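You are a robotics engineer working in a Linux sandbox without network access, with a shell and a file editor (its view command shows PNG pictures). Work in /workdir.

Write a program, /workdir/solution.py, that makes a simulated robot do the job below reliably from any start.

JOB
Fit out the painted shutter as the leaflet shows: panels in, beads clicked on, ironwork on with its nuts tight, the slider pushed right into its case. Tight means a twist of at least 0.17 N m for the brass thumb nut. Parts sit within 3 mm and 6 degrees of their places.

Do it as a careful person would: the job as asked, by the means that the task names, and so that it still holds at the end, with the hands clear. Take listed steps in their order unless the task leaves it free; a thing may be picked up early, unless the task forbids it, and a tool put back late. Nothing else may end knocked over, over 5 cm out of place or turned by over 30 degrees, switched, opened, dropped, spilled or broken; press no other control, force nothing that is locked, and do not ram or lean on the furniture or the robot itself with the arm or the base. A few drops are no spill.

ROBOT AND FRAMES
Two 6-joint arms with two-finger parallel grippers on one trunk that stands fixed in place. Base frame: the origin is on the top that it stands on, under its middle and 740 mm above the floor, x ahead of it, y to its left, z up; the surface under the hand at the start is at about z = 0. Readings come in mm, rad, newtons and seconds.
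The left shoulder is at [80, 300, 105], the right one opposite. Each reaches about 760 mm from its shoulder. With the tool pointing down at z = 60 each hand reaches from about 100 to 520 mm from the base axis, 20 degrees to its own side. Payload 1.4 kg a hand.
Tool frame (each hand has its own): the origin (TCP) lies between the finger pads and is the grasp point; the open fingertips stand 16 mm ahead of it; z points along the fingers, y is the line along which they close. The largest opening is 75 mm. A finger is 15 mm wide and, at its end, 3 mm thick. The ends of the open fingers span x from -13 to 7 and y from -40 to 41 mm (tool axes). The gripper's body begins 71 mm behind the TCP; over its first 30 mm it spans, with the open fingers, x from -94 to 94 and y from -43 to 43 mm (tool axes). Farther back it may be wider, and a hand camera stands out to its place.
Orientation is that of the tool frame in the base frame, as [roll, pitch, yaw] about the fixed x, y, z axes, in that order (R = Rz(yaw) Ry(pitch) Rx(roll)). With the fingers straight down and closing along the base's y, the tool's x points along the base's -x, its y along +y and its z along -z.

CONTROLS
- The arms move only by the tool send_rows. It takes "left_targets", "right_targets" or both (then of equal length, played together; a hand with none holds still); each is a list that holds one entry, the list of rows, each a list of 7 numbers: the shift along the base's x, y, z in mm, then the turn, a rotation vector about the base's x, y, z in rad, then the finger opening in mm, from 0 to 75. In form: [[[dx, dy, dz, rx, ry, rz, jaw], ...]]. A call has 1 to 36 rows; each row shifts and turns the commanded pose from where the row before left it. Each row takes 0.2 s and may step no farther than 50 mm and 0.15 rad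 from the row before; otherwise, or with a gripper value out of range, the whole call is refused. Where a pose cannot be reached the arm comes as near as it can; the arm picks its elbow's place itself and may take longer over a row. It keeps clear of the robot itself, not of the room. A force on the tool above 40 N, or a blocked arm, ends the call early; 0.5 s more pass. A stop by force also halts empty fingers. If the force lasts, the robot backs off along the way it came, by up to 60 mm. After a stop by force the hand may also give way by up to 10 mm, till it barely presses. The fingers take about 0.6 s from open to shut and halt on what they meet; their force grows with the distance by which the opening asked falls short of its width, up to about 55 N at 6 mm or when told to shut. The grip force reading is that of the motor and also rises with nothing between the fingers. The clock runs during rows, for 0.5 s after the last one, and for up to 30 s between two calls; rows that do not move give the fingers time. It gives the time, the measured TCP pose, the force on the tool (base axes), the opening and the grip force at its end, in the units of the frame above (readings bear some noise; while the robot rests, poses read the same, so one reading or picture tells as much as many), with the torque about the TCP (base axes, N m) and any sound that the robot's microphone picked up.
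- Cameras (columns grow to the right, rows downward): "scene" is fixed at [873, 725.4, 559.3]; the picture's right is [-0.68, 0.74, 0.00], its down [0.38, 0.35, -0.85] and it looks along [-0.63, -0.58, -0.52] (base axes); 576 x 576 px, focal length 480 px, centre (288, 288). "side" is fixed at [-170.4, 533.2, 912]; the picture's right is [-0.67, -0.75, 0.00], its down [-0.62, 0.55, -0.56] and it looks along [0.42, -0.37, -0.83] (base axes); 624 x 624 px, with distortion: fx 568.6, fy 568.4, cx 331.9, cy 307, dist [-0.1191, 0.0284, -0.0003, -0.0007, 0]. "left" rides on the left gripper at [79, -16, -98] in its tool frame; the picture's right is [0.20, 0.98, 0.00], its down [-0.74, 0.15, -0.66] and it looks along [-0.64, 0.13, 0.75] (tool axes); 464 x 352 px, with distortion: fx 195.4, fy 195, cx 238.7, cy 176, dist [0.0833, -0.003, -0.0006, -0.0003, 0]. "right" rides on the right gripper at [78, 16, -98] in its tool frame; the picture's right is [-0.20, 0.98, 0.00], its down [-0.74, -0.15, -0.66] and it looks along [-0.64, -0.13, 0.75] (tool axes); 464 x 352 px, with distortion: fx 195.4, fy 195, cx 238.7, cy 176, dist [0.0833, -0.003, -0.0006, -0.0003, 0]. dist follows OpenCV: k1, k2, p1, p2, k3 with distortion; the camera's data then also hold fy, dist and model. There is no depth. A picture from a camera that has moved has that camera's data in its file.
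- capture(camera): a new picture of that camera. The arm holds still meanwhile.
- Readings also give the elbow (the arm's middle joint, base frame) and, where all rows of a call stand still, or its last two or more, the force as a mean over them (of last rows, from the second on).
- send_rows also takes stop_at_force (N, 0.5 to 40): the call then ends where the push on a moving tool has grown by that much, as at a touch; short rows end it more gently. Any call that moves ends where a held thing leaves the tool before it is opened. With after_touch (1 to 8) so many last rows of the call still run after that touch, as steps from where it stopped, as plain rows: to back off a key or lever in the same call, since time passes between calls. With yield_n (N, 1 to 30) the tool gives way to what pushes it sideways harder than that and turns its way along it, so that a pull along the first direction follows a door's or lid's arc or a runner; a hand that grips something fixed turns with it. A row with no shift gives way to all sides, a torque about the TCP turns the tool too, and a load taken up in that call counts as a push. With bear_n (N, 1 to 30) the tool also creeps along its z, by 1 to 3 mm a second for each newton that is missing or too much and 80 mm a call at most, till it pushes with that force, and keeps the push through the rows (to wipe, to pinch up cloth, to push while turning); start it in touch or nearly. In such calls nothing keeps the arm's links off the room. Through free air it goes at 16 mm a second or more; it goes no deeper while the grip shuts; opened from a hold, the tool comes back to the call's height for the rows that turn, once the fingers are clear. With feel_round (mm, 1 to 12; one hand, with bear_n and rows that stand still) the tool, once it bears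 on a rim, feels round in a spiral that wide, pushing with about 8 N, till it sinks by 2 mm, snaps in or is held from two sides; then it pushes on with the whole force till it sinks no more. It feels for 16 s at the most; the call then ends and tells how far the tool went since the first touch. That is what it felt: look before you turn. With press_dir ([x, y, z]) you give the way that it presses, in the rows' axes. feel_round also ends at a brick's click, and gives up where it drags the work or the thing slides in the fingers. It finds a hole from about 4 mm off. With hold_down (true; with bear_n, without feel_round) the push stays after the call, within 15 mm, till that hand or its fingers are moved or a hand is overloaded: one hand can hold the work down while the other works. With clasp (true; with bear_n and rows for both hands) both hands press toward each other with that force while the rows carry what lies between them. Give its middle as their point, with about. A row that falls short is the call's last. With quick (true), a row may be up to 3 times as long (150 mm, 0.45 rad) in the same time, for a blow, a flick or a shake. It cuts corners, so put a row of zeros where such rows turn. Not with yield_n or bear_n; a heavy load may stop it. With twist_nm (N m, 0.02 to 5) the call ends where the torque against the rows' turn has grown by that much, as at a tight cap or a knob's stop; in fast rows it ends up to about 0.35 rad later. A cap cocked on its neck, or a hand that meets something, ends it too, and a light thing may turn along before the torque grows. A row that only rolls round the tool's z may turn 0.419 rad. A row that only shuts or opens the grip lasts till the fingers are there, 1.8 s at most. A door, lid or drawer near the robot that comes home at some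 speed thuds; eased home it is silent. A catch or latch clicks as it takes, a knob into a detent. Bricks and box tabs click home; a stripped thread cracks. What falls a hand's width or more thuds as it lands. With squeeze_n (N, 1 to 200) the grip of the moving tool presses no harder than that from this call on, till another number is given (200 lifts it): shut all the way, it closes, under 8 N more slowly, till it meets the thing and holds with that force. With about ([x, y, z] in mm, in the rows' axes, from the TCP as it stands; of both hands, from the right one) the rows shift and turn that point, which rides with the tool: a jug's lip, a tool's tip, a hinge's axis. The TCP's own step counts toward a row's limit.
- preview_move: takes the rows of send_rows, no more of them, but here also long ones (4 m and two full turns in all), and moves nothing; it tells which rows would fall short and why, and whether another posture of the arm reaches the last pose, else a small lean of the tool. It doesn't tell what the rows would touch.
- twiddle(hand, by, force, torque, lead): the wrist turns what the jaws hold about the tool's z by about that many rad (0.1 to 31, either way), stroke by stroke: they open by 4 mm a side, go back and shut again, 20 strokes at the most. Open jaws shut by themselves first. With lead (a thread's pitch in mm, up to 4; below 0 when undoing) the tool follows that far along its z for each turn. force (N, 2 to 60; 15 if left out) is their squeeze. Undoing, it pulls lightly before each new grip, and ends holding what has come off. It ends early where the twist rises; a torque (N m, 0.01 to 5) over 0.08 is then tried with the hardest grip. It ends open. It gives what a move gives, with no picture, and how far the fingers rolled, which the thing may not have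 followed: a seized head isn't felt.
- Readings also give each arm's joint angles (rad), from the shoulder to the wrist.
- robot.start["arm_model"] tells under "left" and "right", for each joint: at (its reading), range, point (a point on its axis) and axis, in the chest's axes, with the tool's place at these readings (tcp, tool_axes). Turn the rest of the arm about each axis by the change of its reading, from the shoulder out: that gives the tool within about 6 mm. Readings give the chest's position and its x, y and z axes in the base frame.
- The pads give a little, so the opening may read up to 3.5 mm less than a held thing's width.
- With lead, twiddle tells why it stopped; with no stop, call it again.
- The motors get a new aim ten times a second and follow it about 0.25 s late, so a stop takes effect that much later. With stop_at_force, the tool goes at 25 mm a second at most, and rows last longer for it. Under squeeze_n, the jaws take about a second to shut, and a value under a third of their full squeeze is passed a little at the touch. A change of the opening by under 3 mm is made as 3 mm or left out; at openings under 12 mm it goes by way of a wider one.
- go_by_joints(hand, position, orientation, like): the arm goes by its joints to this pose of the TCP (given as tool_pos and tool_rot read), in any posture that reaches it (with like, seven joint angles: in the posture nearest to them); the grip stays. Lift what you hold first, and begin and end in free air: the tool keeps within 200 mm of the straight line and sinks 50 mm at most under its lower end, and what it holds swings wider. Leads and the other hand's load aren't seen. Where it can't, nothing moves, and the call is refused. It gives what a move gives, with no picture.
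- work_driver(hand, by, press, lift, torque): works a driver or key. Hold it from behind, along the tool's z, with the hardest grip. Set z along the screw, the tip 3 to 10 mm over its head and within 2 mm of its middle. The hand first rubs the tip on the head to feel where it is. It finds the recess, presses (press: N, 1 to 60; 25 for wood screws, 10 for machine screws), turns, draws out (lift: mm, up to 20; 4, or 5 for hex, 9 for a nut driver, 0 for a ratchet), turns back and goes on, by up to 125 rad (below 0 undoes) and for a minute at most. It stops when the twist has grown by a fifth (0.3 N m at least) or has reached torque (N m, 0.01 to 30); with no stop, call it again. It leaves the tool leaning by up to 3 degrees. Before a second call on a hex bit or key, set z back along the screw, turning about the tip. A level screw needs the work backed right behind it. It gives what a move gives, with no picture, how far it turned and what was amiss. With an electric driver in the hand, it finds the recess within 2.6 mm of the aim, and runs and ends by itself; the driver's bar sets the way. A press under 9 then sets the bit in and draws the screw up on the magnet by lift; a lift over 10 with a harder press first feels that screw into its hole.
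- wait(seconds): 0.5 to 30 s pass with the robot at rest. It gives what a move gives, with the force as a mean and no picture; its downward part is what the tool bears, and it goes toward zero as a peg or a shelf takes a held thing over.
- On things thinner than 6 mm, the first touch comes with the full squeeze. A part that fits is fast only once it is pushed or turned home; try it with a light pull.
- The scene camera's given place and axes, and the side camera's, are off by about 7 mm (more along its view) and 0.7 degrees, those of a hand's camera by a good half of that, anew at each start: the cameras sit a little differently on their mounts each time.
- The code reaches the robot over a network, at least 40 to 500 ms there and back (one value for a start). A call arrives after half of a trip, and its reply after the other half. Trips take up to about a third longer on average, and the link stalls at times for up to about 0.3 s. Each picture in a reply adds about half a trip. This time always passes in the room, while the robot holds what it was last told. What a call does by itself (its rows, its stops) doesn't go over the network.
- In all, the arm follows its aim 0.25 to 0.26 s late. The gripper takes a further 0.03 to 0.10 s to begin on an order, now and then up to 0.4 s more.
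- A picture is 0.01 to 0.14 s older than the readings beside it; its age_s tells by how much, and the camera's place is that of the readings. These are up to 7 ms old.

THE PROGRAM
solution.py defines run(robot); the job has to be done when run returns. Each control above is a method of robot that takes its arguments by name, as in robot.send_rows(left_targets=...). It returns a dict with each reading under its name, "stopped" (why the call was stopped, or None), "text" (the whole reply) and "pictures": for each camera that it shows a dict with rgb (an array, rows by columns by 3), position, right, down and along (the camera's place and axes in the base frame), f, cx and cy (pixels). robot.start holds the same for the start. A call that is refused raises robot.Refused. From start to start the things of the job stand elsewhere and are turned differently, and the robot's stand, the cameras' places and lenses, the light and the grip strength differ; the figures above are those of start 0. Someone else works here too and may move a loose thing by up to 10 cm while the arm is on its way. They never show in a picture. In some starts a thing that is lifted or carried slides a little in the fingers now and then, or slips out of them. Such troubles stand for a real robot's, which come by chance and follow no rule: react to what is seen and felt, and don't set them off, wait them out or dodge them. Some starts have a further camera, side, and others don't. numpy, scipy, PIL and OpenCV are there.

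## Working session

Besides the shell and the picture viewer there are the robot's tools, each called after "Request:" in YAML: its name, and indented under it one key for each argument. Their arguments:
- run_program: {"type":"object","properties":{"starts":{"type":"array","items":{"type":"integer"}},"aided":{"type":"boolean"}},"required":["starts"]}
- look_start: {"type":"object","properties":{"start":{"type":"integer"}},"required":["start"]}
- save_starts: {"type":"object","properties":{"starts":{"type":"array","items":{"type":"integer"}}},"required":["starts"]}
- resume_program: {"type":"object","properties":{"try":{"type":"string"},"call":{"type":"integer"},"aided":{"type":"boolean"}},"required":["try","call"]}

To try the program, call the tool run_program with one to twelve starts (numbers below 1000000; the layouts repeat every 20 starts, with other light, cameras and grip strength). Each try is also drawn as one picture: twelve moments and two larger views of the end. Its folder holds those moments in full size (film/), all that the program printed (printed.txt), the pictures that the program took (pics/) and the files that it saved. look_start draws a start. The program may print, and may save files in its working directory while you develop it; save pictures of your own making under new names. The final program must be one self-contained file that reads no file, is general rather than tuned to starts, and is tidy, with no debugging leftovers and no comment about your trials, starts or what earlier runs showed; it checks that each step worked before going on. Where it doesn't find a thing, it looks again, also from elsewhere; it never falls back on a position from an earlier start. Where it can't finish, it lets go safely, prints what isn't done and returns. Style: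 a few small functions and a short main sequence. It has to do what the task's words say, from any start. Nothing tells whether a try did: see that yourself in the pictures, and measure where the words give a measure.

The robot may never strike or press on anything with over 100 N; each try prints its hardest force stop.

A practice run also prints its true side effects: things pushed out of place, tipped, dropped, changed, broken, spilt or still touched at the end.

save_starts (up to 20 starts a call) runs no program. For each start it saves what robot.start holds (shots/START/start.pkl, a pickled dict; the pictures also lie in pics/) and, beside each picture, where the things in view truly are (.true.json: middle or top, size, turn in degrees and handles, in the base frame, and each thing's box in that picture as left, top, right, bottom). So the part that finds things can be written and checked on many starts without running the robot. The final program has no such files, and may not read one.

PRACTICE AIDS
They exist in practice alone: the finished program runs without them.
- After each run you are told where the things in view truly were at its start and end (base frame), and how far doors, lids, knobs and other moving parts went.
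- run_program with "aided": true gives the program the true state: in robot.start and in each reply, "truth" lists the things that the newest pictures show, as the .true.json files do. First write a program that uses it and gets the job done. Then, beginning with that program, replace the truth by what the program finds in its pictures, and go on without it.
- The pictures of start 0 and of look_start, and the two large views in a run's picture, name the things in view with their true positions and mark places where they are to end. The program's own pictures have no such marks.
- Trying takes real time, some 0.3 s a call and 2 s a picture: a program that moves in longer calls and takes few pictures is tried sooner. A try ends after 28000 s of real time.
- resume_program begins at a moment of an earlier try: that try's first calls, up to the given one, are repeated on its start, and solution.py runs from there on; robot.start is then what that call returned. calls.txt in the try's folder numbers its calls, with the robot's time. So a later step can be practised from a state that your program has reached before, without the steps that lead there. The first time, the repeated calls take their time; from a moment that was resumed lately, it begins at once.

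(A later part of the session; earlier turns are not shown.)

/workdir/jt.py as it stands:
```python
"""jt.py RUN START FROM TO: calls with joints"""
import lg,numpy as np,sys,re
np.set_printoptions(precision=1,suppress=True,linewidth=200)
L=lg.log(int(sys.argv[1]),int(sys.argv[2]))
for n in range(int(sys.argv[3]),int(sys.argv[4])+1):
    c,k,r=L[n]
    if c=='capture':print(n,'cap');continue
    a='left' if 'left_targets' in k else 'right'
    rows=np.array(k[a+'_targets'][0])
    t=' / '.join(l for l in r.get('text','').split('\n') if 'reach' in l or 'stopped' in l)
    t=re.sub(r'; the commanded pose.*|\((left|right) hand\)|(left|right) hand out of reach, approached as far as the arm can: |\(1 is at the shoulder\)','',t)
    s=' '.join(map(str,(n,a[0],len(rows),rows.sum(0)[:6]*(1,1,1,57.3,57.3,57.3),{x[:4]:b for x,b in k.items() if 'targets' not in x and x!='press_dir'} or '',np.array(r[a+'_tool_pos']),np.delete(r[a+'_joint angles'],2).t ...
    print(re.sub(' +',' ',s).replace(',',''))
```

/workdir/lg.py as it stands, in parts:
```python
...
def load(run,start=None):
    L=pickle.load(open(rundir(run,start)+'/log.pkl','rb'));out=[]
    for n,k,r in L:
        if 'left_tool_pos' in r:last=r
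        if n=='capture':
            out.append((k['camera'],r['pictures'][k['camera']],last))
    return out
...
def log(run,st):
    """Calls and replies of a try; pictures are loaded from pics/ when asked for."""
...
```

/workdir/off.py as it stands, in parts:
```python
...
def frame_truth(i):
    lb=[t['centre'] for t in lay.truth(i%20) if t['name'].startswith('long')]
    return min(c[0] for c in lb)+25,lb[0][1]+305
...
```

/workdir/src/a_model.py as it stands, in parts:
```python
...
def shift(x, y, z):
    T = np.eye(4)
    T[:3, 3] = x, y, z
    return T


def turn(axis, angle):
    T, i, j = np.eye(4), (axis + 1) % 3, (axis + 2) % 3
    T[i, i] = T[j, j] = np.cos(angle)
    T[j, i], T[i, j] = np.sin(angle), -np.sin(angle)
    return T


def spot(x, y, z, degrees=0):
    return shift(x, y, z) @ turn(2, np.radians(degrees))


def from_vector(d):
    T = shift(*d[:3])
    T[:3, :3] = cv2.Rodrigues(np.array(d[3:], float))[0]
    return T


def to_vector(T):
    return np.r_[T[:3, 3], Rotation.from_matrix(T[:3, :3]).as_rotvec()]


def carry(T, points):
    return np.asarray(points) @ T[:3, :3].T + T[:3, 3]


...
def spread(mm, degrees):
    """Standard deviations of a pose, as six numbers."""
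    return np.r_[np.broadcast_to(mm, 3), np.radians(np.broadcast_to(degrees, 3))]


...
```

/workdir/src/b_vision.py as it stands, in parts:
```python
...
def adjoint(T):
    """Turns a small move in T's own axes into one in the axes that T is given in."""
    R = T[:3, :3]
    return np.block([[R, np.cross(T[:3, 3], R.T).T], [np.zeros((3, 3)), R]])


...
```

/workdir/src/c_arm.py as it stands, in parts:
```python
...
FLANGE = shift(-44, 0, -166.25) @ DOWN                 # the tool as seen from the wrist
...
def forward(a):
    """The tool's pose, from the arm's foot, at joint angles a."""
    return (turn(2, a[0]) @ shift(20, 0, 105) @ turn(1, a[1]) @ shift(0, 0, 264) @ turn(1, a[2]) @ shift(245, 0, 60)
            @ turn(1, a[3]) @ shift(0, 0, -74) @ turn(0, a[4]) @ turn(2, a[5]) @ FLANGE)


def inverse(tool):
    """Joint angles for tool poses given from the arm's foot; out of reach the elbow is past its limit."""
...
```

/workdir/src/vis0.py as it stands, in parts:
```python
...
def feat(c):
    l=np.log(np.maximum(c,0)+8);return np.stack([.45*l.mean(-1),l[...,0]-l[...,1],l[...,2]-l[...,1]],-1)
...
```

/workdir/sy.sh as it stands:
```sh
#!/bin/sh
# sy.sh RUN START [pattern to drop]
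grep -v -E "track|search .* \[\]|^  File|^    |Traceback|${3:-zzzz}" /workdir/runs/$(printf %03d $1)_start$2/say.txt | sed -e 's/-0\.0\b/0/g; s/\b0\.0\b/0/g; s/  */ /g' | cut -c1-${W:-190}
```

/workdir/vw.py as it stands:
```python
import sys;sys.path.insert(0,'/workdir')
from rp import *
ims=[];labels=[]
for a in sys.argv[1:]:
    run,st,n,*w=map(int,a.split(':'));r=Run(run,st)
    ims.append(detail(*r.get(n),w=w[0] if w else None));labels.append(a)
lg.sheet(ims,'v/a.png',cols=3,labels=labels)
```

```bash
cd /workdir && cat > t32.py <<'E'
from off import *
from scipy.optimize import least_squares
D=pickle.load(open('tmp/looks10.pkl','rb'))
def torques(a):
    """gravity torques per joint, roughly, in units of their largest values"""
    T=[turn(2,a[0])@shift(20,0,105)];T.append(T[-1]@turn(1,a[1])@shift(0,0,264));T.append(T[-1]@turn(1,a[2])@shift(245,0,60))
    T.append(T[-1]@turn(1,a[3])@shift(0,0,-74));T.append(T[-1]@turn(0,a[4]));return T
def prep(o):
    a=inverse(o['reading']);o['a']=a;F=forward(a)
    o['J']=np.array([to_vector(inv(F)@forward(a+d)) for d in np.eye(6)*1e-5]).T/1e-5
    o['tool']=o['pose']@inv(o['mount']);A=adjoint(o['mount']);o['C']=A@o['cov']@A.T
    d=np.diff(o['hist'],axis=0)*(1,1,1,-1,-1,-1)*(1,1,1,1,1,1);d[:,3]*=-1
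    s=np.zeros(6)
    for step in d:s=np.clip(s+step/.006,-1,1)
    o['dir']=s
    return o
def base(o):
    a=o['a'];up,fo,ha=np.sin(a[1]),np.cos(a[1]+a[2]),np.sin(a[1:4].sum())
    return [(j,1,2.5) for j in range(1,5)]+[(5,1,5),(1,up,.8),(1,fo,.8),(2,fo,.8),(3,ha,.8),(4,np.sin(a[4]),.8)]
def fit(O,feat,local=spread(.8,.2)):
    Fs=[feat(o) for o in O];sig=np.r_[spread(30,5),spread(1,.3),np.radians([f[2] for f in Fs[0]])]
    B=[]
    for F in Fs:
        b=np.zeros((6,len(F)))
        for i,(j,v,_) in enumerate(F):b[j,i]=v
        B.append(b)
    o=O[0];S=o['tool']@inv(o['reading']);S=spot(*np.mean([(o['tool']-o['reading'])[:3,3] for o in O],0)*(1,1,0));sig[:6]=spread((30,30,5),(1,1,3.5))
    W=[np.linalg.cholesky(inv(o['C']+np.diag(local**2))).T for o in O]
    e=np.zeros(len(sig));w=np.ones(len(O))
    for it in range(7):
        H=np.diag(sig**-2.);g=-H@e;res=[];Js=[]
        for o,b,Wi,wi in zip(O,B,W,w):
            a=o['a']+b@e[12:];F=forward(a);T=F@inv(forward(o['a']))@o['reading']@from_vector(e[6:12])
            r=to_vector(inv(S@from_vector(e[:6])@T)@o['tool']);J=np.c_[adjoint(inv(T)),np.eye(6),o['J']@b]
            res.append(r);Js.append(J);H=H+wi*(Wi@J).T@(Wi@J);g=g+wi*(Wi@J).T@Wi@r
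        e=e+np.linalg.solve(H,g);chi=np.array([norm(Wi@r)**2 for Wi,r in zip(W,res)])
        if it>1:w=1/(1+chi/25)
    return e,np.array(res),chi,np.sqrt(np.diag(inv(H)))
S={(st,a):[prep(o) for o in out if o['arm']==a and o['ag']>.58] for st,out in D.items() for a in('left','right')}
if __name__=='__main__':
  M={'base':base,
   'dir':lambda o:base(o)+[(j,o['dir'][j],.3) for j in range(6)],
   'scale':lambda o:base(o)+[(j,o['a'][j],1) for j in range(6)],
   'sin1':lambda o:base(o)+[(j,f(o['a'][j]),1) for j in range(6) for f in(np.sin,np.cos)],
   'sin2':lambda o:base(o)+[(j,f(2*o['a'][j]),1) for j in range(6) for f in(np.sin,np.cos)],
   'lash':lambda o:base(o)+[(3,np.tanh(o['a'][1:4].sum()/.05),.5),(4,np.tanh(o['a'][4]/.05),.5)]}
  print(' '*12,list(M))
  for k,O in S.items():
    s='%2d %s %3d '%(k[0],k[1][0],len(O))
    for name,f in M.items():
        e,res,chi,_=fit(O,f);s+=' | %4.1f %4.1f'%(np.median(chi),np.percentile(chi,90))
    print(s)
E
time python t32.py
```

```text
             ['base', 'dir', 'scale', 'sin1', 'sin2', 'lash']
18 l 153  |  3.9 99.5 |  3.7 81.1 |  4.0 90.6 |  4.6 80.0 |  4.1 86.3 |  4.1 96.7
18 r  86  |  1.9  3.6 |  1.6  3.2 |  1.6  3.5 |  1.6  3.2 |  1.5  3.1 |  1.8  3.4
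17 l  24  |  1.6 11.6 |  1.4 12.0 |  1.5 10.9 |  1.7  9.9 |  1.6 11.0 |  1.6 11.5
17 r 192  |  3.0  7.8 |  2.7  7.8 |  2.6  7.7 |  2.8  7.7 |  2.7  7.5 |  3.0  7.0
 2 l  71  |  2.3  5.5 |  2.1  4.8 |  2.0  4.2 |  1.9  4.1 |  1.9  4.4 |  2.2  4.8
 2 r  61  |  2.1  6.6 |  2.2  5.6 |  1.8  5.7 |  1.6  5.3 |  1.6  5.1 |  2.0  6.4
 3 l  92  |  2.3  4.5 |  1.9  5.2 |  2.3  4.5 |  2.0  4.3 |  1.9  4.7 |  2.1  4.4
 3 r  40  |  2.3  4.7 |  2.1  4.6 |  1.9  3.7 |  1.9  3.7 |  1.9  3.5 |  2.3  4.7
16 l  84  |  2.0  8.2 |  1.9  6.7 |  1.9  7.8 |  1.8  7.4 |  1.8  7.1 |  2.0  7.9
16 r  70  |  2.3  4.5 |  1.7  3.9 |  1.7  3.7 |  1.6  3.8 |  1.6  4.0 |  2.1  4.3
19 l  66  |  1.9  4.5 |  1.8  3.8 |  1.9  4.3 |  1.9  4.3 |  1.9  4.3 |  1.9  4.7
19 r  88  |  2.3  5.5 |  2.1  4.3 |  2.0  4.9 |  2.0  4.9 |  2.0  5.0 |  2.2  5.6
15 l  93  |  1.6  4.2 |  1.6  3.6 |  1.7  3.6 |  1.7  3.7 |  1.6  3.6 |  1.6  4.2
15 r  31  |  1.3  4.7 |  1.4  4.8 |  1.1  4.1 |  1.2  4.1 |  1.1  4.0 |  1.4  4.8
10 l  64  |  2.1  4.9 |  2.1  4.4 |  2.0  4.9 |  1.8  4.6 |  2.0  4.4 |  2.0  4.9
10 r  63  |  1.7  5.2 |  1.7  5.1 |  1.4  4.1 |  1.4  4.0 |  1.5  4.0 |  1.7  4.6
 1 l  75  |  2.2  8.5 |  1.9  8.2 |  2.2  7.7 |  2.3  7.5 |  2.3  7.3 |  2.3  7.9
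 1 r  63  |  2.0  4.1 |  2.0  4.2 |  1.7  3.4 |  1.5  3.6 |  1.5  3.5 |  2.0  4.0
 5 l  17  |  1.7  6.5 |  1.7  5.2 |  1.7  6.3 |  1.7  6.3 |  1.6  6.6 |  1.7  6.2
 5 r 108  |  1.9  3.8 |  1.6  3.3 |  1.7  3.6 |  1.8  3.5 |  1.8  3.5 |  1.9  3.6
 0 l  87  |  1.9  6.5 |  1.8  6.8 |  1.7  7.0 |  1.7  7.3 |  1.7  7.4 |  1.8  5.8
 0 r  54  |  2.0  5.9 |  1.8  5.1 |  1.4  4.3 |  1.5  4.1 |  1.5  4.0 |  2.0  5.9
11 l  84  |  1.7  3.8 |  1.6  3.5 |  1.6  3.6 |  1.5  3.2 |  1.5  3.1 |  1.7  3.7
11 r  25  |  1.2  3.0 |  1.1  2.8 |  0.9  2.2 |  0.8  2.1 |  0.8  1.9 |  1.3  3.0
real	0m32.526s
user	0m32.569s
sys	0m0.088s
```

```bash
cd /workdir && cat > t33.py <<'E'
from t32 import *
np.set_printoptions(precision=2)
for k,O in S.items():
    e,res,chi,_=fit(O,base);j=0
    for o,r,c in zip(O,res,chi):
        if c>22:
            j+=1
            if k==(18,'left') and j%2:continue
            W=inv(o['C']+np.diag(spread(.5,.1)**2));J=o['J']
            one=[(r@W@r-(J[:,i]@W@r)**2/(J[:,i]@W@J[:,i]),i,np.degrees(J[:,i]@W@r/(J[:,i]@W@J[:,i]))) for i in range(6)]
            print(k[0],k[1][0],o['n'],'%.2f'%o['ag'],'chi %.0f'%(r@W@r),'left %.0f j%d %.1f'%min(one),o['a'],'pitch %.2f'%o['a'][1:4].sum(),(o['tool'][:3,:3]@r[:3]).round(1))
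E
python t33.py | sed 's/  */ /g'
```

```text
18 l 395 0.69 chi 93 left 62 j0 -0.7 [ 0.28 0.77 -0.57 -0.15 -0.31 -1.89] pitch 0.05 [-2.8 -7.9 0. ]
18 l 411 0.74 chi 711 left 205 j0 -1.6 [-0.64 0.87 -0.85 -0.3 -0.3 -0.91] pitch -0.28 [-13.5 -4.8 0.5]
18 l 442 0.68 chi 789 left 248 j0 -1.8 [-0.65 0.9 -0.9 -0.25 -0.27 -0.92] pitch -0.26 [-14.4 -4.4 0.3]
18 l 449 0.71 chi 727 left 214 j0 -1.7 [-0.65 0.88 -0.86 -0.28 -0.28 -0.91] pitch -0.26 [-13.7 -4.7 -0.4]
18 l 498 0.64 chi 341 left 84 j0 -1.2 [-0.65 0.83 -0.8 -0.34 -0.31 -0.91] pitch -0.31 [-6.6 -5.8 -2.3]
18 l 521 0.66 chi 490 left 155 j0 -1.3 [-0.64 0.85 -0.84 -0.33 -0.33 -0.91] pitch -0.31 [-11.3 -3.5 0.4]
18 l 549 0.74 chi 290 left 54 j0 -0.9 [-0.62 0.76 -0.77 -0.37 0.02 0.01] pitch -0.38 [-7.1 -2.9 1.6]
18 l 884 0.60 chi 1205 left 305 j0 -1.9 [-0.54 0.9 -0.93 -0.35 -0.36 -1.02] pitch -0.38 [-17. -8.8 -0.6]
18 l 898 0.73 chi 643 left 108 j0 -1.3 [-0.6 0.8 -0.82 -0.34 0.01 0.01] pitch -0.37 [-10.7 -5.6 0.6]
18 l 947 0.78 chi 113 left 37 j2 0.8 [-0.09 0.67 -0.45 -0.32 0.02 1.65] pitch -0.10 [-4.6 -3.4 -0.9]
18 l 1000 0.74 chi 50 left 34 j0 0.2 [-1.14 0.9 -0.82 -0.13 0.02 -1.86] pitch -0.04 [ 3.7 -0.7 -0.4]
17 r 385 0.60 chi 31 left 28 j3 0.2 [ 0.74 0.98 -1. -0.41 0.22 0.4 ] pitch -0.43 [-5.1 3.7 0.5]
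17 r 605 0.60 chi 782 left 677 j0 0.8 [-0.03 0.47 -0.11 -0.84 -0.03 0.02] pitch -0.48 [11. 4.1 -4.2]
17 r 850 0.72 chi 3941 left 2171 j4 -5.3 [-0.53 0.69 -0.41 -0.7 -0.67 -0.87] pitch -0.42 [ 2.6 11.7 -8.8]
17 r 852 0.68 chi 1695 left 677 j4 -4.2 [-0.53 0.71 -0.29 -0.86 -0.67 -0.85] pitch -0.45 [ 6.4 3.5 -4.7]
2 l 553 0.67 chi 554 left 279 j3 2.2 [-1.25 0.47 -0.17 -0.33 -0.01 1.62] pitch -0.03 [-12.7 8.4 9.9]
2 l 555 0.62 chi 343 left 176 j3 -1.5 [-1.26 0.5 -0.1 -0.43 -0.01 1.63] pitch -0.03 [-14.6 -11.1 10.1]
16 l 267 0.68 chi 49 left 31 j1 -0.4 [-0.06 -0.39 0.91 -0.63 -0.56 1.65] pitch -0.10 [-1. 0.1 -1.7]
15 r 22 0.64 chi 102 left 79 j3 0.4 [ 0.95 0.39 -0.43 -0.14 -0. -0.01] pitch -0.18 [ 0.1 -5.7 0.9]
10 l 352 0.61 chi 121 left 113 j1 -0.3 [-0.01 0.77 -0.52 -0.23 -0. 1.56] pitch 0.03 [-1.9 -1.5 5. ]
1 l 461 0.61 chi 84 left 1 j0 -0.9 [ 0.3 0.96 -1. -0.08 0.04 0.03] pitch -0.12 [ 1.9 -5.4 -0.4]
1 l 642 0.63 chi 213 left 145 j0 -0.7 [-1.23 0.56 -0.3 -0.21 0.02 1.55] pitch 0.05 [-4. -6.4 12.8]
0 l 494 0.67 chi 106 left 54 j0 -0.7 [-1.29 0.69 -0.39 -0.33 -0. 1.57] pitch -0.03 [-12.4 -7.5 11.2]
0 l 982 0.70 chi 46 left 36 j4 0.5 [ 0.18 0.02 0.53 -0.57 0.01 1.3 ] pitch -0.02 [ 1.9 1.9 -4.9]
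```

```bash
cd /workdir && cat > t34.py <<'E'
from t32 import *
np.set_printoptions(precision=1)
for k in [(18,'left'),(1,'left')]:
    O=S[k];e,res,chi,_=fit(O,base);fx,fy=frame_truth(k[0]);print(k,fx,fy,e[:3],np.degrees(e[12:]))
    foot=shift(60,300 if k[1]=='left' else -300,0);rows=[]
    for o,r,c in zip(O,res,chi):
        err=(shift(fx,fy,0)@o['tool']-foot@o['reading'])[:3,3];d=o['tool'][:3,:3]@r[:3]
        rows.append((o['a'][2],o['n'],round(c),o['a'],'err',err,'res',d,np.degrees(o['tool'][:3,:3]@r[3:])))
    rows.sort(key=lambda r:r[0])
    for r in (rows[:44:2] if k[0]==18 else rows[:7]):print(*r[1:])
E
python t34.py | sed 's/  */ /g'
```

```text
(18, 'left') 327.0 115.0 [20.8 -4.5 -7.4] [-0.1 -0.4 6.4 -1.3 1.4 0.3 0.8 -0.3 -1.2 -0.4]
752 237 [-0.8 0.9 -0.9 -0.5 0.4 0.7] err [ -6.2 13.5 -19.5] res [-11.8 -5.3 0.4] [-0.1 0.2 -1.1]
424 388 [-0.6 0.9 -0.9 -0.2 -0.3 -0.9] err [-14.9 11.7 -12.9] res [-15.5 -5. -0.5] [-0.1 0.7 -1. ]
444 312 [-0.6 0.9 -0.9 -0.3 -0.3 -0.9] err [ -8.7 7.1 -16.7] res [-9.7 -9.7 -4.2] [-0.2 1.4 -1.9]
442 327 [-0.7 0.9 -0.9 -0.3 -0.3 -0.9] err [-13.6 12.5 -11.8] res [-14.4 -4.4 0.3] [-0.1 0.5 -0.9]
449 303 [-0.6 0.9 -0.9 -0.3 -0.3 -0.9] err [-12.9 12.1 -12.5] res [-13.7 -4.7 -0.4] [-0. 0.6 -1. ]
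521 204 [-0.6 0.9 -0.8 -0.3 -0.3 -0.9] err [-10.6 13.1 -12.7] res [-11.3 -3.5 0.4] [-0.1 0.4 -0.8]
496 173 [-0.7 0.8 -0.8 -0.3 -0.3 -0.9] err [ -9.8 15.7 -12.5] res [-10.7 -1.4 1. ] [ 0.2 0.3 -0.6]
1000 24 [-1.1 0.9 -0.8 -0.1 0. -1.9] err [ 16. 24.8 -14.2] res [ 3.7 -0.7 -0.4] [-0.4 0.4 0.3]
549 110 [-0.6 0.8 -0.8 -0.4 0. 0. ] err [ -6.8 12.5 -11.5] res [-7.1 -2.9 1.6] [-0. 0.4 -0.8]
516 56 [-0.7 0.8 -0.7 -0.4 -0.3 -0.9] err [ -4.8 17.2 -14.3] res [-5.8 -0.1 -0.9] [-0.1 0.3 -0.3]
393 49 [ 0.3 0.7 -0.6 -0.1 -0.3 -1.9] err [ -2.7 -13.4 -11.9] res [-0.8 -7.6 -4.1] [-0.1 0.4 -0.8]
292 6 [-0.9 0.7 -0.6 -0.2 -0. 0.8] err [ 6.1 19.7 -7. ] res [1. 1.2 0.7] [ 0. -0.2 -0.1]
4 2 [ 0.6 0.5 -0.6 -0.1 0. 0. ] err [ 2.6 -14.1 -6.2] res [0.9 0.4 0.3] [0.2 0.2 0.3]
555 5 [ 0.6 0.4 -0.5 -0.1 0.2 1.1] err [ 4.7 -15.6 -8.7] res [ 1.7 -1. 0.3] [ 0. -0.3 -0. ]
277 5 [-0.9 0.7 -0.5 -0.3 0. 0.8] err [ 6. 19.7 -6.8] res [0.6 1. 0.8] [ 0.1 -0.2 -0.2]
275 4 [-0.9 0.7 -0.5 -0.3 0. 0.8] err [ 6.2 19.6 -7.3] res [0.8 0.9 0.6] [ 0.1 -0.1 -0.2]
782 4 [ 0.6 0.4 -0.5 -0.1 0.2 1.1] err [ 3.5 -14.7 -7.9] res [ 0.6 -0.3 0.7] [ 0. -0.5 0.1]
279 5 [-0.9 0.7 -0.5 -0.3 -0. 0.8] err [ 6.1 19.4 -6.5] res [0.6 0.8 0.9] [ 0.1 -0.2 -0.2]
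483 5 [ 0.4 0.6 -0.4 -0.4 0.3 1.2] err [ -1. -10.9 -10.3] res [-1.4 -1.6 -0. ] [0.4 0.1 0.3]
7 5 [ 0.1 0.3 -0.3 -0.2 -0. 0. ] err [-1.3 -3.9 -5. ] res [ 1.8 -0.8 -0.2] [ 0.1 0.3 -0.1]
101 6 [-0.9 0.5 -0.3 -0.3 0. -0.7] err [ 6.9 20.2 -6.4] res [ 1.4 -0.4 1. ] [ 0.1 0. -0.3]
737 1 [ 0.1 0.2 -0.3 -0.2 0.2 1.1] err [-1.9 -3.7 -6.6] res [ 0.4 -0.1 0.6] [-0.1 0.2 0.1]
(1, 'left') 327.0 15.0 [-8.2 9.3 0.5] [ 0.3 -0.1 -3.5 -1.8 0.8 0.3 0.2 -0.1 -0.9 -1. ]
461 44 [ 0.3 1. -1. -0.1 0. 0. ] err [0.7 0.9 0. ] res [ 1.9 -5.4 -0.4] [-0.6 -0.2 -0.7]
246 5 [-1.1 0.9 -1. -0.2 0.4 1. ] err [-10.6 -9.4 -3.6] res [ 1.2 0.1 -1.2] [0.1 0.1 0.1]
226 2 [-1.1 0.9 -0.9 -0.2 0.5 1. ] err [-12.8 -9.6 -2.5] res [-0.9 -0.3 0. ] [-0.1 0. -0. ]
228 1 [-1.1 0.9 -0.9 -0.2 0.5 1. ] err [-12. -8.9 -2.4] res [-0.3 0.4 0.4] [-0.1 -0. 0.1]
411 3 [-0. 0.9 -0.8 -0.1 0. -0. ] err [-0.1 0.5 0.9] res [ 1.2 -1.4 0.5] [ 0.1 0.2 -0.2]
232 2 [-1.1 0.9 -0.8 -0.3 0.5 1. ] err [-11.4 -9.1 -3.5] res [ 0.3 0. -0.8] [0.1 0. 0.2]
90 4 [-0.9 0.8 -0.8 -0.1 -0.1 -0.6] err [-9.5 -9. -1.6] res [-1. -1.1 0.3] [ 0.2 -0. -0.1]
```

```bash
cd /workdir && python rp.py 10 18 | tr ' ' '\n' | grep -E "^(47|48|53|54|55|74|75|76)[0-9]:" | tr '\n' ' '; echo; python rp.py 10 17 | tr ' ' '\n' | grep -E "^(52|53|81|82|83|84|85|86)[0-9]:" | tr '\n' ' '; python vw.py 10:18:476:300 10:18:478:300 10:18:549:300 10:17:521 10:17:523 10:17:525; sed -n 260,359p src/b_vision.py
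```

```text
471:hi0.21 473:hi0.21 476:hi0.34 478:hi0.34 480:hi0.34 483:hi0.83 485:hi0.75 537:hi0.38 539:hi0.38 541:hi0.38 544:hi0.11 547:hi0.35 549:hi0.35 551:hi0.35 745:hi0.42 747:hi0.42 749:hi0.42 752:hi0.14 757:hi0.35 760:hi0.35 762:hi0.35 
521:hi0.43 523:hi0.43 525:hi0.43 527:hi0.06 530:hi0.52 532:hi0.52 534:hi0.52 536:hi0.10 539:hi0.52 813:ha0.77 815:ha0.77 817:ha0.77 819:ha0.70 821:ha0.60 831:haH0.60 833:haH0.60 837:haH0.58 848:ha0.63 850:nu0.80 852:nu0.73 860:nuH0.77 869:nu0.80     _, x, y, degrees = found[0] if found else (0, half, half, 0)
    return spot(corner[0] + x, corner[1] + y, 0, degrees)


def ground(points, parts=()):
    """Heights of what lies uppermost at some points."""
    eye = np.r_[points[:, :2].mean(0), 5000]
    scene = [(SHUTTER, shift(*-eye))] + [(p.shape, shift(*-eye) @ p.pose) for p in parts]
    return (1 - cast(scene, points * (1, 1, 0) - eye)[0].clip(max=1)) * eye[2]


def resting(shape, pose, parts):
    """The poses in which a shape may rest about there: level, and aslant where it lies across an edge."""
    middle, skin = carry(pose, shape.middle), carry(pose, shape.skin)
    under = ground(skin, parts)
    poses = [shift(0, 0, np.median(under) - skin[:, 2].min() + shape.corners[:, 2].min()) @ pose]
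    if np.ptp(under) > 2:
        lift, a, b = linprog([1, 0, 0], -np.c_[np.ones(len(skin)), (skin - middle)[:, :2]], skin[:, 2] - under,
                             bounds=[(None, None), (-.5, .5), (-.5, .5)]).x
        poses.append(shift(*middle) @ from_vector([0, 0, lift, *np.arctan([b, -a]), 0]) @ shift(*-middle) @ pose)
    return poses


def on_sight_line(view, seen, kind, degrees, roll, parts):
    """Resting poses of a part, so turned and rolled, whose middle the camera sees where it sees a point."""
    shape, sight = SHAPES[kind], view.pose[:3, 3] - seen
    for level in (5, 25, 45):
        pose = spot(0, 0, level, degrees) @ laid(kind, roll)
        middle = carry(pose, shape.middle)
        pose = shift(*seen + sight * (middle - seen)[2] / sight[2] - middle) @ pose
        for guess in resting(shape, pose, parts):
            higher = carry(guess, shape.middle)[2] - middle[2]
            if abs(higher) < 11:
                yield shift(*sight[:2] * higher / sight[2], 0) @ guess


def inside_score(views, part):
    """From 0 to 1: whether the part's body has its colour and enough of it is in view."""
    mix, score = np.random.default_rng(0), 1.
    for material in set(part.shape.materials) - {STEEL, ANY}:
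        points = np.vstack([mix.dirichlet(np.full(len(corners), 1.5 / len(corners)), 60) @ corners
                            for corners, m in part.shape.solids if m == material])
        pixels = [view.pixels(carry(inv(view.pose) @ part.pose, points)) for view in views]
        seen = np.array([view.shows(u) for view, u in zip(views, pixels)])
        colour = np.array([tint(view.colours(u[None])[0]) for view, u in zip(views, pixels)])
        like = np.maximum(likeness(colour, material), (material == BLACK) * ramp(colour[..., 0], 1.65, 1.5))
        score *= ramp(seen.mean(1).max(), .1, .4) * ramp((like * seen).sum() / (seen.sum() + 1), .1, .6)
    return score


def refit(views, kind, pose, others):
    """A part that lies about there, fitted and scored. Only several views can tell its height and its slant."""
    part = Part(kind, pose)
    doubt = spread((8, 8, .4), (.3, .3, 8)) if part.level() else spread((8, 8, 2), (5, 5, 8))
    fit_part(views, part, others, doubt, (5, 3, 3, 2, 2) if kind == "nut" else (8, 5, 3, 2, 2))
    if len(views) > 1:
        fit_part(views, part, others, spread(2, 3), (5, 3, 2, 2))
    part.score *= inside_score(views, part)
    return part


def examine(views, kind, pose, others):
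    """The part that best fits the views, of those that lie about there in any of the ways that look much alike."""
    ways = {"hinge": [(degrees, 0) for degrees in (0, 90, 180, 270)], "case": [(0, 0), (180, 0)],
            "long bead": [(0, 0), (0, 90)], "short bead": [(0, 0), (0, 90)],
            "nut": [(0, 0), (0, 180)] + list(itertools.product(range(0, 360, 20), (62, 90)))}
    found, seen = [Part(kind, pose)], carry(pose, SHAPES[kind].middle)
    far = norm(views[0].pose[:3, 3] - seen) > 290
    for degrees, roll in ways.get(kind, [(0, stance(kind, pose))]):
        found += [refit(views, kind, guess, others)
                  for guess in on_sight_line(views[0], seen, kind, heading(pose) + degrees, roll, others)]
        if kind == "nut" and len(views) == 1 and (far or not .2 < max(p.score for p in found) < .68):
            break
    return max(found, key=lambda p: p.score * (1 if p.pose[2, 2] > .998 else .93))


def plan_layers(view, kind, roll, middle, half, fitted):
    """For each material of a part: how much the view from above looks like it, and the part's low solids of it."""
    layers = []
    for material in set(SHAPES[kind].materials) - {ANY}:
        solids = [carry(laid(kind, roll), corners) for corners, m in SHAPES[kind].solids if m == material]
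        height = solids[0][:, 2].mean()
        colour, seen, _ = top_view(view.without(fitted, material), middle[:2], half, middle[2] + height + 1, 2)
        layers.append((likeness(colour, material) * seen, [c for c in solids if c[:, 2].mean() < height + 12]))
    return layers


def detect(view, kind, middle, half, fitted):
    """Loose parts of one kind that the view shows on or near a level square, best first."""
    found = []
    for roll in (0, *ROLLS[kind]) if kind in ("handle", "slider") else [0]:
        layers = plan_layers(view, kind, roll, middle, half, fitted)
        angles = range(0, 1 if kind == "nut" else 180 if kind in TWO_WAY and not roll else 360, 6)
        if min(image.sum() for image, _ in layers) > 20:
            poses = [spot(*np.add(middle, (x - half, y - half, 0)), degrees) @ laid(kind, roll)
                     for _, x, y, degrees in best_matches(layers, angles, 2, 12, .25, 3 if roll else 6)]
            found += [examine([view], kind, pose, fitted) for pose in poses if pose[0, 3] < 300]
    return sorted((p for p in found if p.pose[0, 3] < 260), key=lambda p: -p.score)
```

View /workdir/v/a.png

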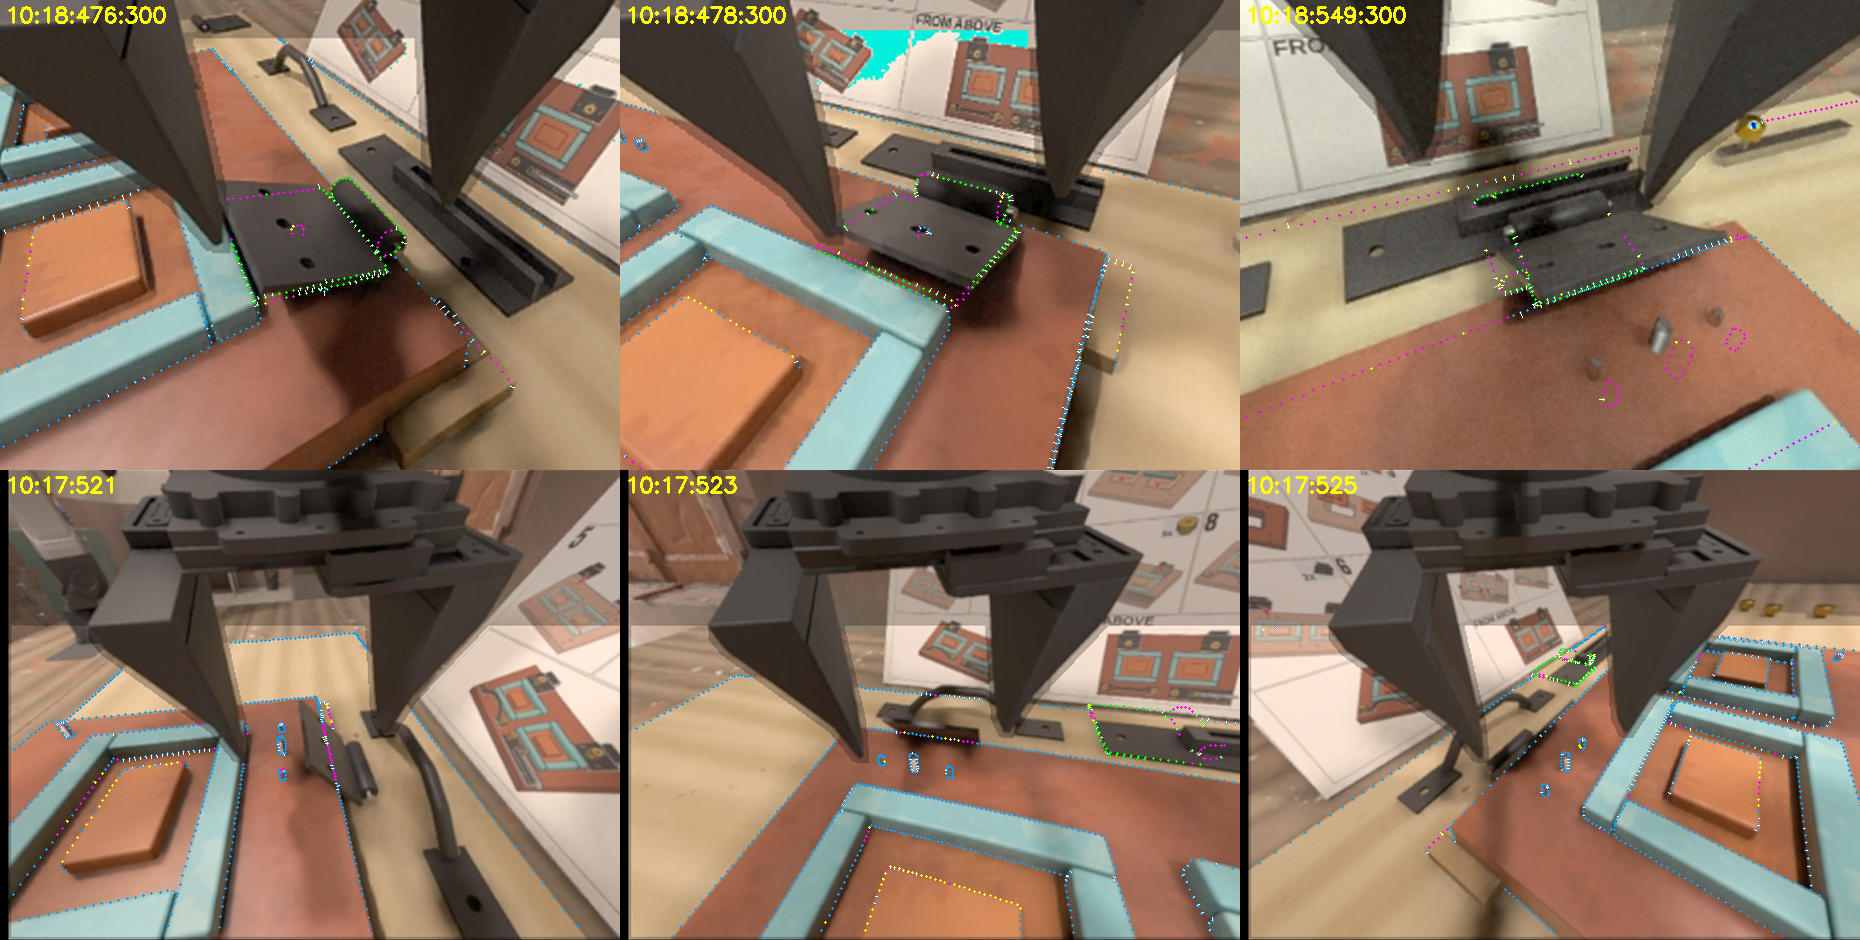

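```bash
cd /workdir && F='s/went since the first touch/went/; s/stops so far.*N//; s/hand out of reach, approached as far as the arm can/OOR/'; W=150 ./sy.sh 10 16 | sed -n '9,24p' | grep -v TROUB| sed "$F"; echo; W=130 ./sy.sh 10 16 | sed -n '/^handle/,/^nut/p' | sed "$F" | head -30; echo;  W=150 ./sy.sh 10 10 "confirm"| sed -n '/^slider/,$p' | sed "$F"; echo; W=300 ./sy.sh 10 1 "confirm" | grep -B1 -A3 "TROUBLE 2[68]" | sed "$F" | cut -c1-230;  W=200 ./sy.sh 10 3 | grep -B4 -A6 "TROUBLE 334" | sed "$F"
```

```text
 in? 52 (-0.5 -0.7 0 0 0.1 0) F[ 0.5 -0.7 9.5] w41.2 
 result 58 0.55 1.00 (0.2 -0.1 0.4 0.3 -0.1 -0.2)
 locate 0.68 64 panel 3 0.63 0.64 0.63 (30.9 487.4 15.2 114.0 135.2 -6.3)
 locate 0.67 71 panel 3 0.62 0.62 0.59 0.62 (31.0 487.6 14.4 114.0 135.1 -5.7)
 locate 0.68 78 panel 3 0.63 0.63 0.10 0.63 (31.0 487.6 14.5 114.0 134.9 -5.8)
 locate 0.68 85 panel 3 0.63 0.12 0.44 0.63 (31.0 487.7 14.2 114.0 134.9 -5.5)
 locate 0.64 92 panel 3 0.60 0.60 0.60 0.60 (30.9 487.7 14.2 114.0 135.0 -5.3)
 locate 0.57 99 panel 3 0.57 0.57 0.54 0.57 (30.8 486.8 3.9 -3.5 4.0 99.5)
panel 99 left tilt 1 cost 0 (30.8 486.8 3.9 -3.5 4.0 99.5) -> (0 -85.0 26.7 0 0 -90.0)
 confirm 101 0.80 (-1.9 -0.7 2.2 0.7 1.0 0) 0.00
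 confirm 103 0.75 (0.1 0.3 0.3 0 0.2 0.1) 0.00

handle 546 left tilt 0 cost 0 (185.2 105.2 9.0 0 0 89.9) -> (-93.0 95.0 36.7 0 0 -90.0)
 confirm 549 0.68 (0.2 0 0.2 -0.1 0.1 0.4) 0.23
 confirm 551 0.63 (-0.2 0 0.3 -0.1 0.1 -0.1) 0.00
 at grip (-0.5 -0.4 0.2 0.2 0.1 0) width 10.1 (-0.3 -0.3 -0.1 0.3 0.1 0.1)
 hover 570 (-0.6 0.4 15.7 0.3 0.1 0.2)
 in? 573 (-0.3 -0.6 -0.8 -0.2 0 0.2) F[-0.5 -1.2 7.8] w10.1 
 result 579 0.68 1.00 (0.1 -0.5 0.2 -0.2 -0.2 -0.2)
nut 579 right tilt 0 cost 3.6 (42.9 -405.3 9.0 0 0 0.2) -> (90.0 -40.0 36.7 0 0 -90.0)

slider 1317 right tilt 0 cost 0 (184.9 -316.4 9.0 0 0 -90.0) -> (-93.0 -150.0 40.5 0 0 -90.0)
 at grip (0 0 0.5 0.4 -0.1 0.1) width 14.9 (-0.3 -0.9 -0.5 0.5 0 0)
 TROUBLE 1326 it slipped out of the fingers F[ 1.6 -0.4 1. ] w0.0 row 4: the held thing left the tool
 locate 0.70 1333 slider 3 0.70 0.11 0.11 0.01 (181.3 -297.3 14.1 63.7 -62.4 -71.9)
slider 1333 right tilt 15 cost 2.9 (181.3 -297.3 14.1 63.7 -62.4 -71.9) -> (90.0 -243.8 10.1 0 20.4 178.9)
 at grip (-0.6 -0.5 0.8 -0.1 -0.2 0.1) width 14.9 (-0.5 -0.5 0.8 0 -0.2 0.1)
 set down 1349 (-0.9 1.4 15.8 -2.1 -0.2 -0.8) F[0.3 0. 5.7] w14.9 row 1: FORCE
 TROUBLE 1349 it cannot be set down there F[0.3 0. 5.7] w14.9 row 1: FORCE
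 set down 1357 (0.8 -1.0 -0.4 0.2 0.2 0.1) F[0.5 0.2 8.1] w14.9 
 locate 0.58 1368 slider 3 0.58 0.16 0.16 0.58 (89.9 -257.7 13.5 0.1 -117.5 -136.2)
slider 1368 right tilt 15 cost 2.8 (89.9 -257.7 13.5 0.1 -117.5 -136.2) -> (0 -243.8 10.1 0 20.4 178.9)
 at grip (0.6 0.6 0.7 0.1 0 0.1) width 14.9 (-0.6 0.6 0.4 0.1 0 0.1)
 at grip (-0.5 0.5 0.4 0.1 0 -0.1) width 14.9 (-0.5 0.5 0.4 0.1 0 -0.1)
 set down 1385 (-1.3 1.2 15.4 -1.5 -0.5 -1.0) F[ 1.3 -1.8 7.1] w14.9 row 1: FORCE
 TROUBLE 1385 it cannot be set down there F[ 1.3 -1.8 7.1] w14.9 row 1: FORCE
 set down 1393 (-0.6 -0.9 -0.4 0 0.1 0.1) F[0.2 0. 6.8] w14.9 
 locate 0.59 1404 slider 3 0.58 0.03 0.20 0.59 (89.4 -223.8 13.4 82.3 0.2 -0.2)
slider 1404 right tilt 15 cost 2.9 (89.4 -223.8 13.4 82.3 0.2 -0.2) -> (0 -283.8 10.1 0 20.4 178.9)
 at grip (0 0.3 1.0 -0.3 -0.1 0.1) width 14.9 (0.1 0.1 1.0 -0.1 -0.1 0.1)
 set down 1420 (-1.9 0.5 15.8 -2.2 0.2 -1.1) F[ 3. -3.1 7.6] w14.8 row 1: FORCE
 TROUBLE 1420 it cannot be set down there F[ 3. -3.1 7.6] w14.8 row 1: FORCE
 set down 1428 (0.3 0.5 -1.3 0.1 0.2 0.3) F[-1.8 0.3 -1.5] w14.9 row 1: FORCE
 locate 0.65 1438 slider 3 0.65 0.07 0.16 0.65 (90.0 -263.8 13.5 82.5 -0.3 -0.4)
slider 1438 right tilt 15 cost 2.8 (90.0 -263.8 13.5 82.5 -0.3 -0.4) -> (87.3 -282.7 10.1 6.3 15.3 134.3)
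 at grip (-0.8 -0.4 0.7 -0.1 0.1 0.1) width 14.9 (-0.5 -0.1 0.8 0 0 0.1)
 set down 1450 (-0.5 -0.8 -1.0 -0.3 0.2 -0.1) F[-0.5 -0.1 1.3] w14.9 
 locate 0.64 1460 slider 3 0.64 0.11 0.22 0.64 (87.6 -282.1 8.8 0.3 0.5 134.1)
slider 1460 right tilt 0 cost 0 (87.6 -282.1 8.8 0.3 0.5 134.1) -> (-93.0 -150.0 40.5 0 0 -90.0)
 at grip (-0.1 -0.3 0.8 0 0 0) width 14.9 (0.7 -0.5 1.2 0.1 -0.1 0)
 hover 1479 (112.6 0.6 0.4 -0.2 -0.1 0.2)
 in? 1482 (-0.3 -1.0 3.2 0.1 -3.4 0.7) F[ 0.5 -7.9 -4.8] w14.9 
 pressed 18 [ -93.3 -149.5 47.7] F[ 1. -16. -11.5] w15.3 
 result 1490 0.63 1.00 (-0.5 0.9 0.1 0 0 0)
END
calls 1491 previews 527 cpu 304 waited 4427 wall 5404 sim 2370.5 MB 159

short bead 246 right tilt 35 cost 1.4 (-201.7 202.0 0 0 0 91.9) -> (0 -25.0 36.7 0 0 0)
 at grip (-1.8 0.5 -16.4 0 -0.3 0) TROUBLE 261 the hand does not get to it F[ 0.1 -0.1 0.4] w30.0 right OOR: row 1 (row 1: the arm would meet the robot's body; short by 17.0 mm and 0 rad)
 locate 0.77 270 short bead 3 0.77 0.77 (-201.7 202.6 0.9 -1.1 -0.8 91.5)
short bead 270 right tilt 35 cost 3.4 (-201.7 202.6 0.9 -1.1 -0.8 91.5) -> (0 -25.0 36.7 0 0 0)
 at grip (-0.9 -0.3 -11.9 -0.1 -0.2 -0.2) TROUBLE 283 the hand does not get to it F[-0.5 -0.7 0.2] w30.1 right OOR: row 1 (row 1: the arm would meet the robot's body; short by 12.0 mm and 0 rad)
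 locate 0.75 292 short bead 3 0.75 0.75 (-201.3 202.6 0.6 -2.9 -2.2 91.5)
short bead 292 right tilt 30 cost 4.8 (-201.3 202.6 0.6 -2.9 -2.2 91.5) -> (-90.0 80.0 36.7 0 0 90.0)
 at grip (-0.1 -0.1 -0.3 -0.2 0.2 -0.1) width 17.2 (-0.6 -0.5 -0.2 -0.2 -0.2 -0.2)
 locate 0.81 327 short bead 3 0.81 0.16 0.03 0.80 (-170.8 182.7 4.4 -6.2 -8.5 61.5)
short bead 327 left tilt 28 cost 6.6 (-170.8 182.7 4.4 -6.2 -8.5 61.5) -> (-90.0 240.0 9.0 0 0 135.0)
 confirm 329 0.88 (-0.3 0.5 0.3 2.5 0.3 -0.4) 0.00
 confirm 331 0.82 (0.6 -0.1 0.7 0.7 -0.9 -0.6) 0.00
 at grip (-0.6 -0.2 -11.2 -0.3 0.1 0) TROUBLE 334 the hand does not get to it F[-0.5 -0.3 -1. ] w30.2  (the 
 locate 0.81 341 short bead 3 0.81 0.02 0.15 0.81 (-170.7 182.7 4.0 -6.6 -8.3 61.5)
short bead 341 left tilt 28 cost 8.9 (-170.7 182.7 4.0 -6.6 -8.3 61.5) -> (-90.0 240.0 9.0 0 0 135.0)
 confirm 343 0.86 (-0.2 0.4 0.4 0.7 0.5 -0.4) 0.00
 confirm 345 0.88 (0.5 0.2 0.6 2.0 0.4 0) 0.00
 at grip (4.7 2.8 -0.7 -0.6 0.9 -0.2) width 17.3 (4.0 -0.1 1.2 0.3 0.9 0.1)
 at grip (-0.3 3.5 1.2 -1.2 -0.2 0) width 17.3 (-2.8 -2.2 0.5 0.8 -0.6 -0.4)
```

```bash
cd /workdir && python jt.py 10 10 1343 1349; python jt.py 10 10 1449 1450; python - <<'E'
from off import *
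L=lg.log(10,10)
for n in (1349,1385,1420,1450):
    r=L[n][2];T=shift(*r['right_tool_pos']);T[:3,:3]=Rotation.from_euler('xyz',r['right_tool_rot']).as_matrix()
    T=shift(*-np.array(frame_truth(10)),0)@T;a=inverse(inv(shift(60-frame_truth(10)[0],-300-frame_truth(10)[1],0))@T)
    w=T@inv(FLANGE)@turn(2,-a[5])
    np.set_printoptions(precision=2)
    print(n,T[:3,3],'x',T[:3,0],'y',T[:3,1],'z',T[:3,2],'wrist',carry(w,[(0,0,0),(55,0,0),(0,0,74)]).round(0).tolist(),r['right_force'],r['right_moment'])
E
ls runs/010_start10/film; python rp.py 10 10 | tr ' ' '\n' | grep -E "^(134|138|144)[0-9]:" | tr '\n' ' '; python vw.py 10:10:1344 10:10:1380 10:10:1446
```

```text
1343 r 2 [-0.2 0. 30.2 0. -0. -0. ] [ 481.9 -291.7 58.4] [0.021 0.503 1.449 0.906 1.578 0.016] F [-0.8 0.9 -1.6] 14.9 
1344 r 20 [-26.5 8.6 5.1 57.3 55.1 -74.7] [ 455.4 -284.6 64.8] [-0.346 0.805 1.354 1.37 0.738 1.033] F [ 0.5 -0.4 -0.7] 14.9 
1345 cap
1346 r 2 [ 0.2 0.5 -19. 1.8 1. -0.7] [ 456.7 -283.5 52.3] [-0.351 0.843 1.374 1.344 0.693 1.033] F [-0.8 -0.5 6.4] 14.8 
1347 r 2 [-1.1 -0.6 -6.5 -1. 0.1 0.5] [ 456.7 -283.4 52.1] [-0.353 0.845 1.374 1.346 0.689 1.03] F [ 2.4 -4.8 12.9] 14.8 
1348 r 2 [-1.1 -0.7 -6.3 -1.2 0.1 0.6] [ 456.5 -283.3 50.7] [-0.351 0.846 1.377 1.34 0.691 1.031] F [ 2.7 -5.2 19.5] 14.8 
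1349 r 1 [ -0.9 -0.9 -15. -1.1 0.1 0.5] {'stop': 10} [ 456.2 -283.5 54.4] [-0.354 0.848 1.37 1.36 0.677 1.019] F [0.3 0. 5.7] 14.9 stopped in row 1 : the force on the tool changed by as much as was asked
1449 r 2 [ 2. -0.3 -17.6 0.2 -0.6 -0.8] [ 442.1 -351.6 54.7] [-0.389 0.164 2.11 0.344 0.752 -0.944] F [ 0.6 -0.2 0.1] 14.9 
1450 r 1 [ -0.5 0.2 -10.9 0.3 0.5 -0.6] {'stop': 10} [ 442.1 -351.4 45.9] [-0.389 0.178 2.135 0.3 0.752 -0.929] F [-0.5 -0.1 1.3] 14.9 
1349 [ 129.2 -248.5   54.4] x [0.   0.57 0.82] y [ 1.   -0.02  0.01] z [ 0.02  0.82 -0.57] wrist [[125.0, -410.0, 113.0], [172.0, -428.0, 89.0], [123.0, -471.0, 155.0]] [0.3, 0.0, 5.7] [-0.59, -0.06, -0.02]
1385 [  39.7 -249.6   53.4] x [0.01 0.58 0.82] y [ 1.   -0.02  0.01] z [ 0.02  0.82 -0.58] wrist [[35.0, -411.0, 113.0], [78.0, -432.0, 85.0], [34.0, -471.0, 156.0]] [1.3, -1.8, 7.1] [-0.86, -0.02, 0.08]
1420 [  39.1 -288.    53.2] x [0.01 0.58 0.82] y [ 1.   -0.03  0.01] z [ 0.03  0.82 -0.58] wrist [[34.0, -449.0, 113.0], [72.0, -473.0, 82.0], [32.0, -509.0, 156.0]] [3.0, -3.1, 7.6] [-0.95, 0.01, 0.3]
1450 [ 115.1 -316.4   45.9] x [-0.41 -0.42 -0.81] y [-0.69  0.73 -0.03] z [ 0.6   0.54 -0.59] wrist [[34.0, -388.0, 179.0], [78.0, -406.0, 207.0], [-10.0, -429.0, 223.0]] [-0.5, -0.1, 1.3] [0.07, 0.12, 0.01]
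00_0s.png
01_101s.png
02_148s.png
03_248s.png
04_377s.png
05_578s.png
06_808s.png
07_1110s.png
08_1365s.png
09_1678s.png
10_1963s.png
11_2371s.png
1345:slH0.77 1381:slH0.80 1440:sl0.80 1442:sl0.81 1448:slH0.63 Traceback (most recent call last):
  File "/workdir/vw.py", line 6, in <module>
    ims.append(detail(*r.get(n),w=w[0] if w else None));labels.append(a)
                       ~~~~~^^^
  File "/workdir/rp.py", line 6, in get
    k=s.K[n];v=View(s.L[n][2]['pictures'][k['arm']]);v.pose=k['pose'].copy();v.width=k['width'];v.rgb*=k.get('gains',1)
      ~~~^^^
KeyError: 1344
```

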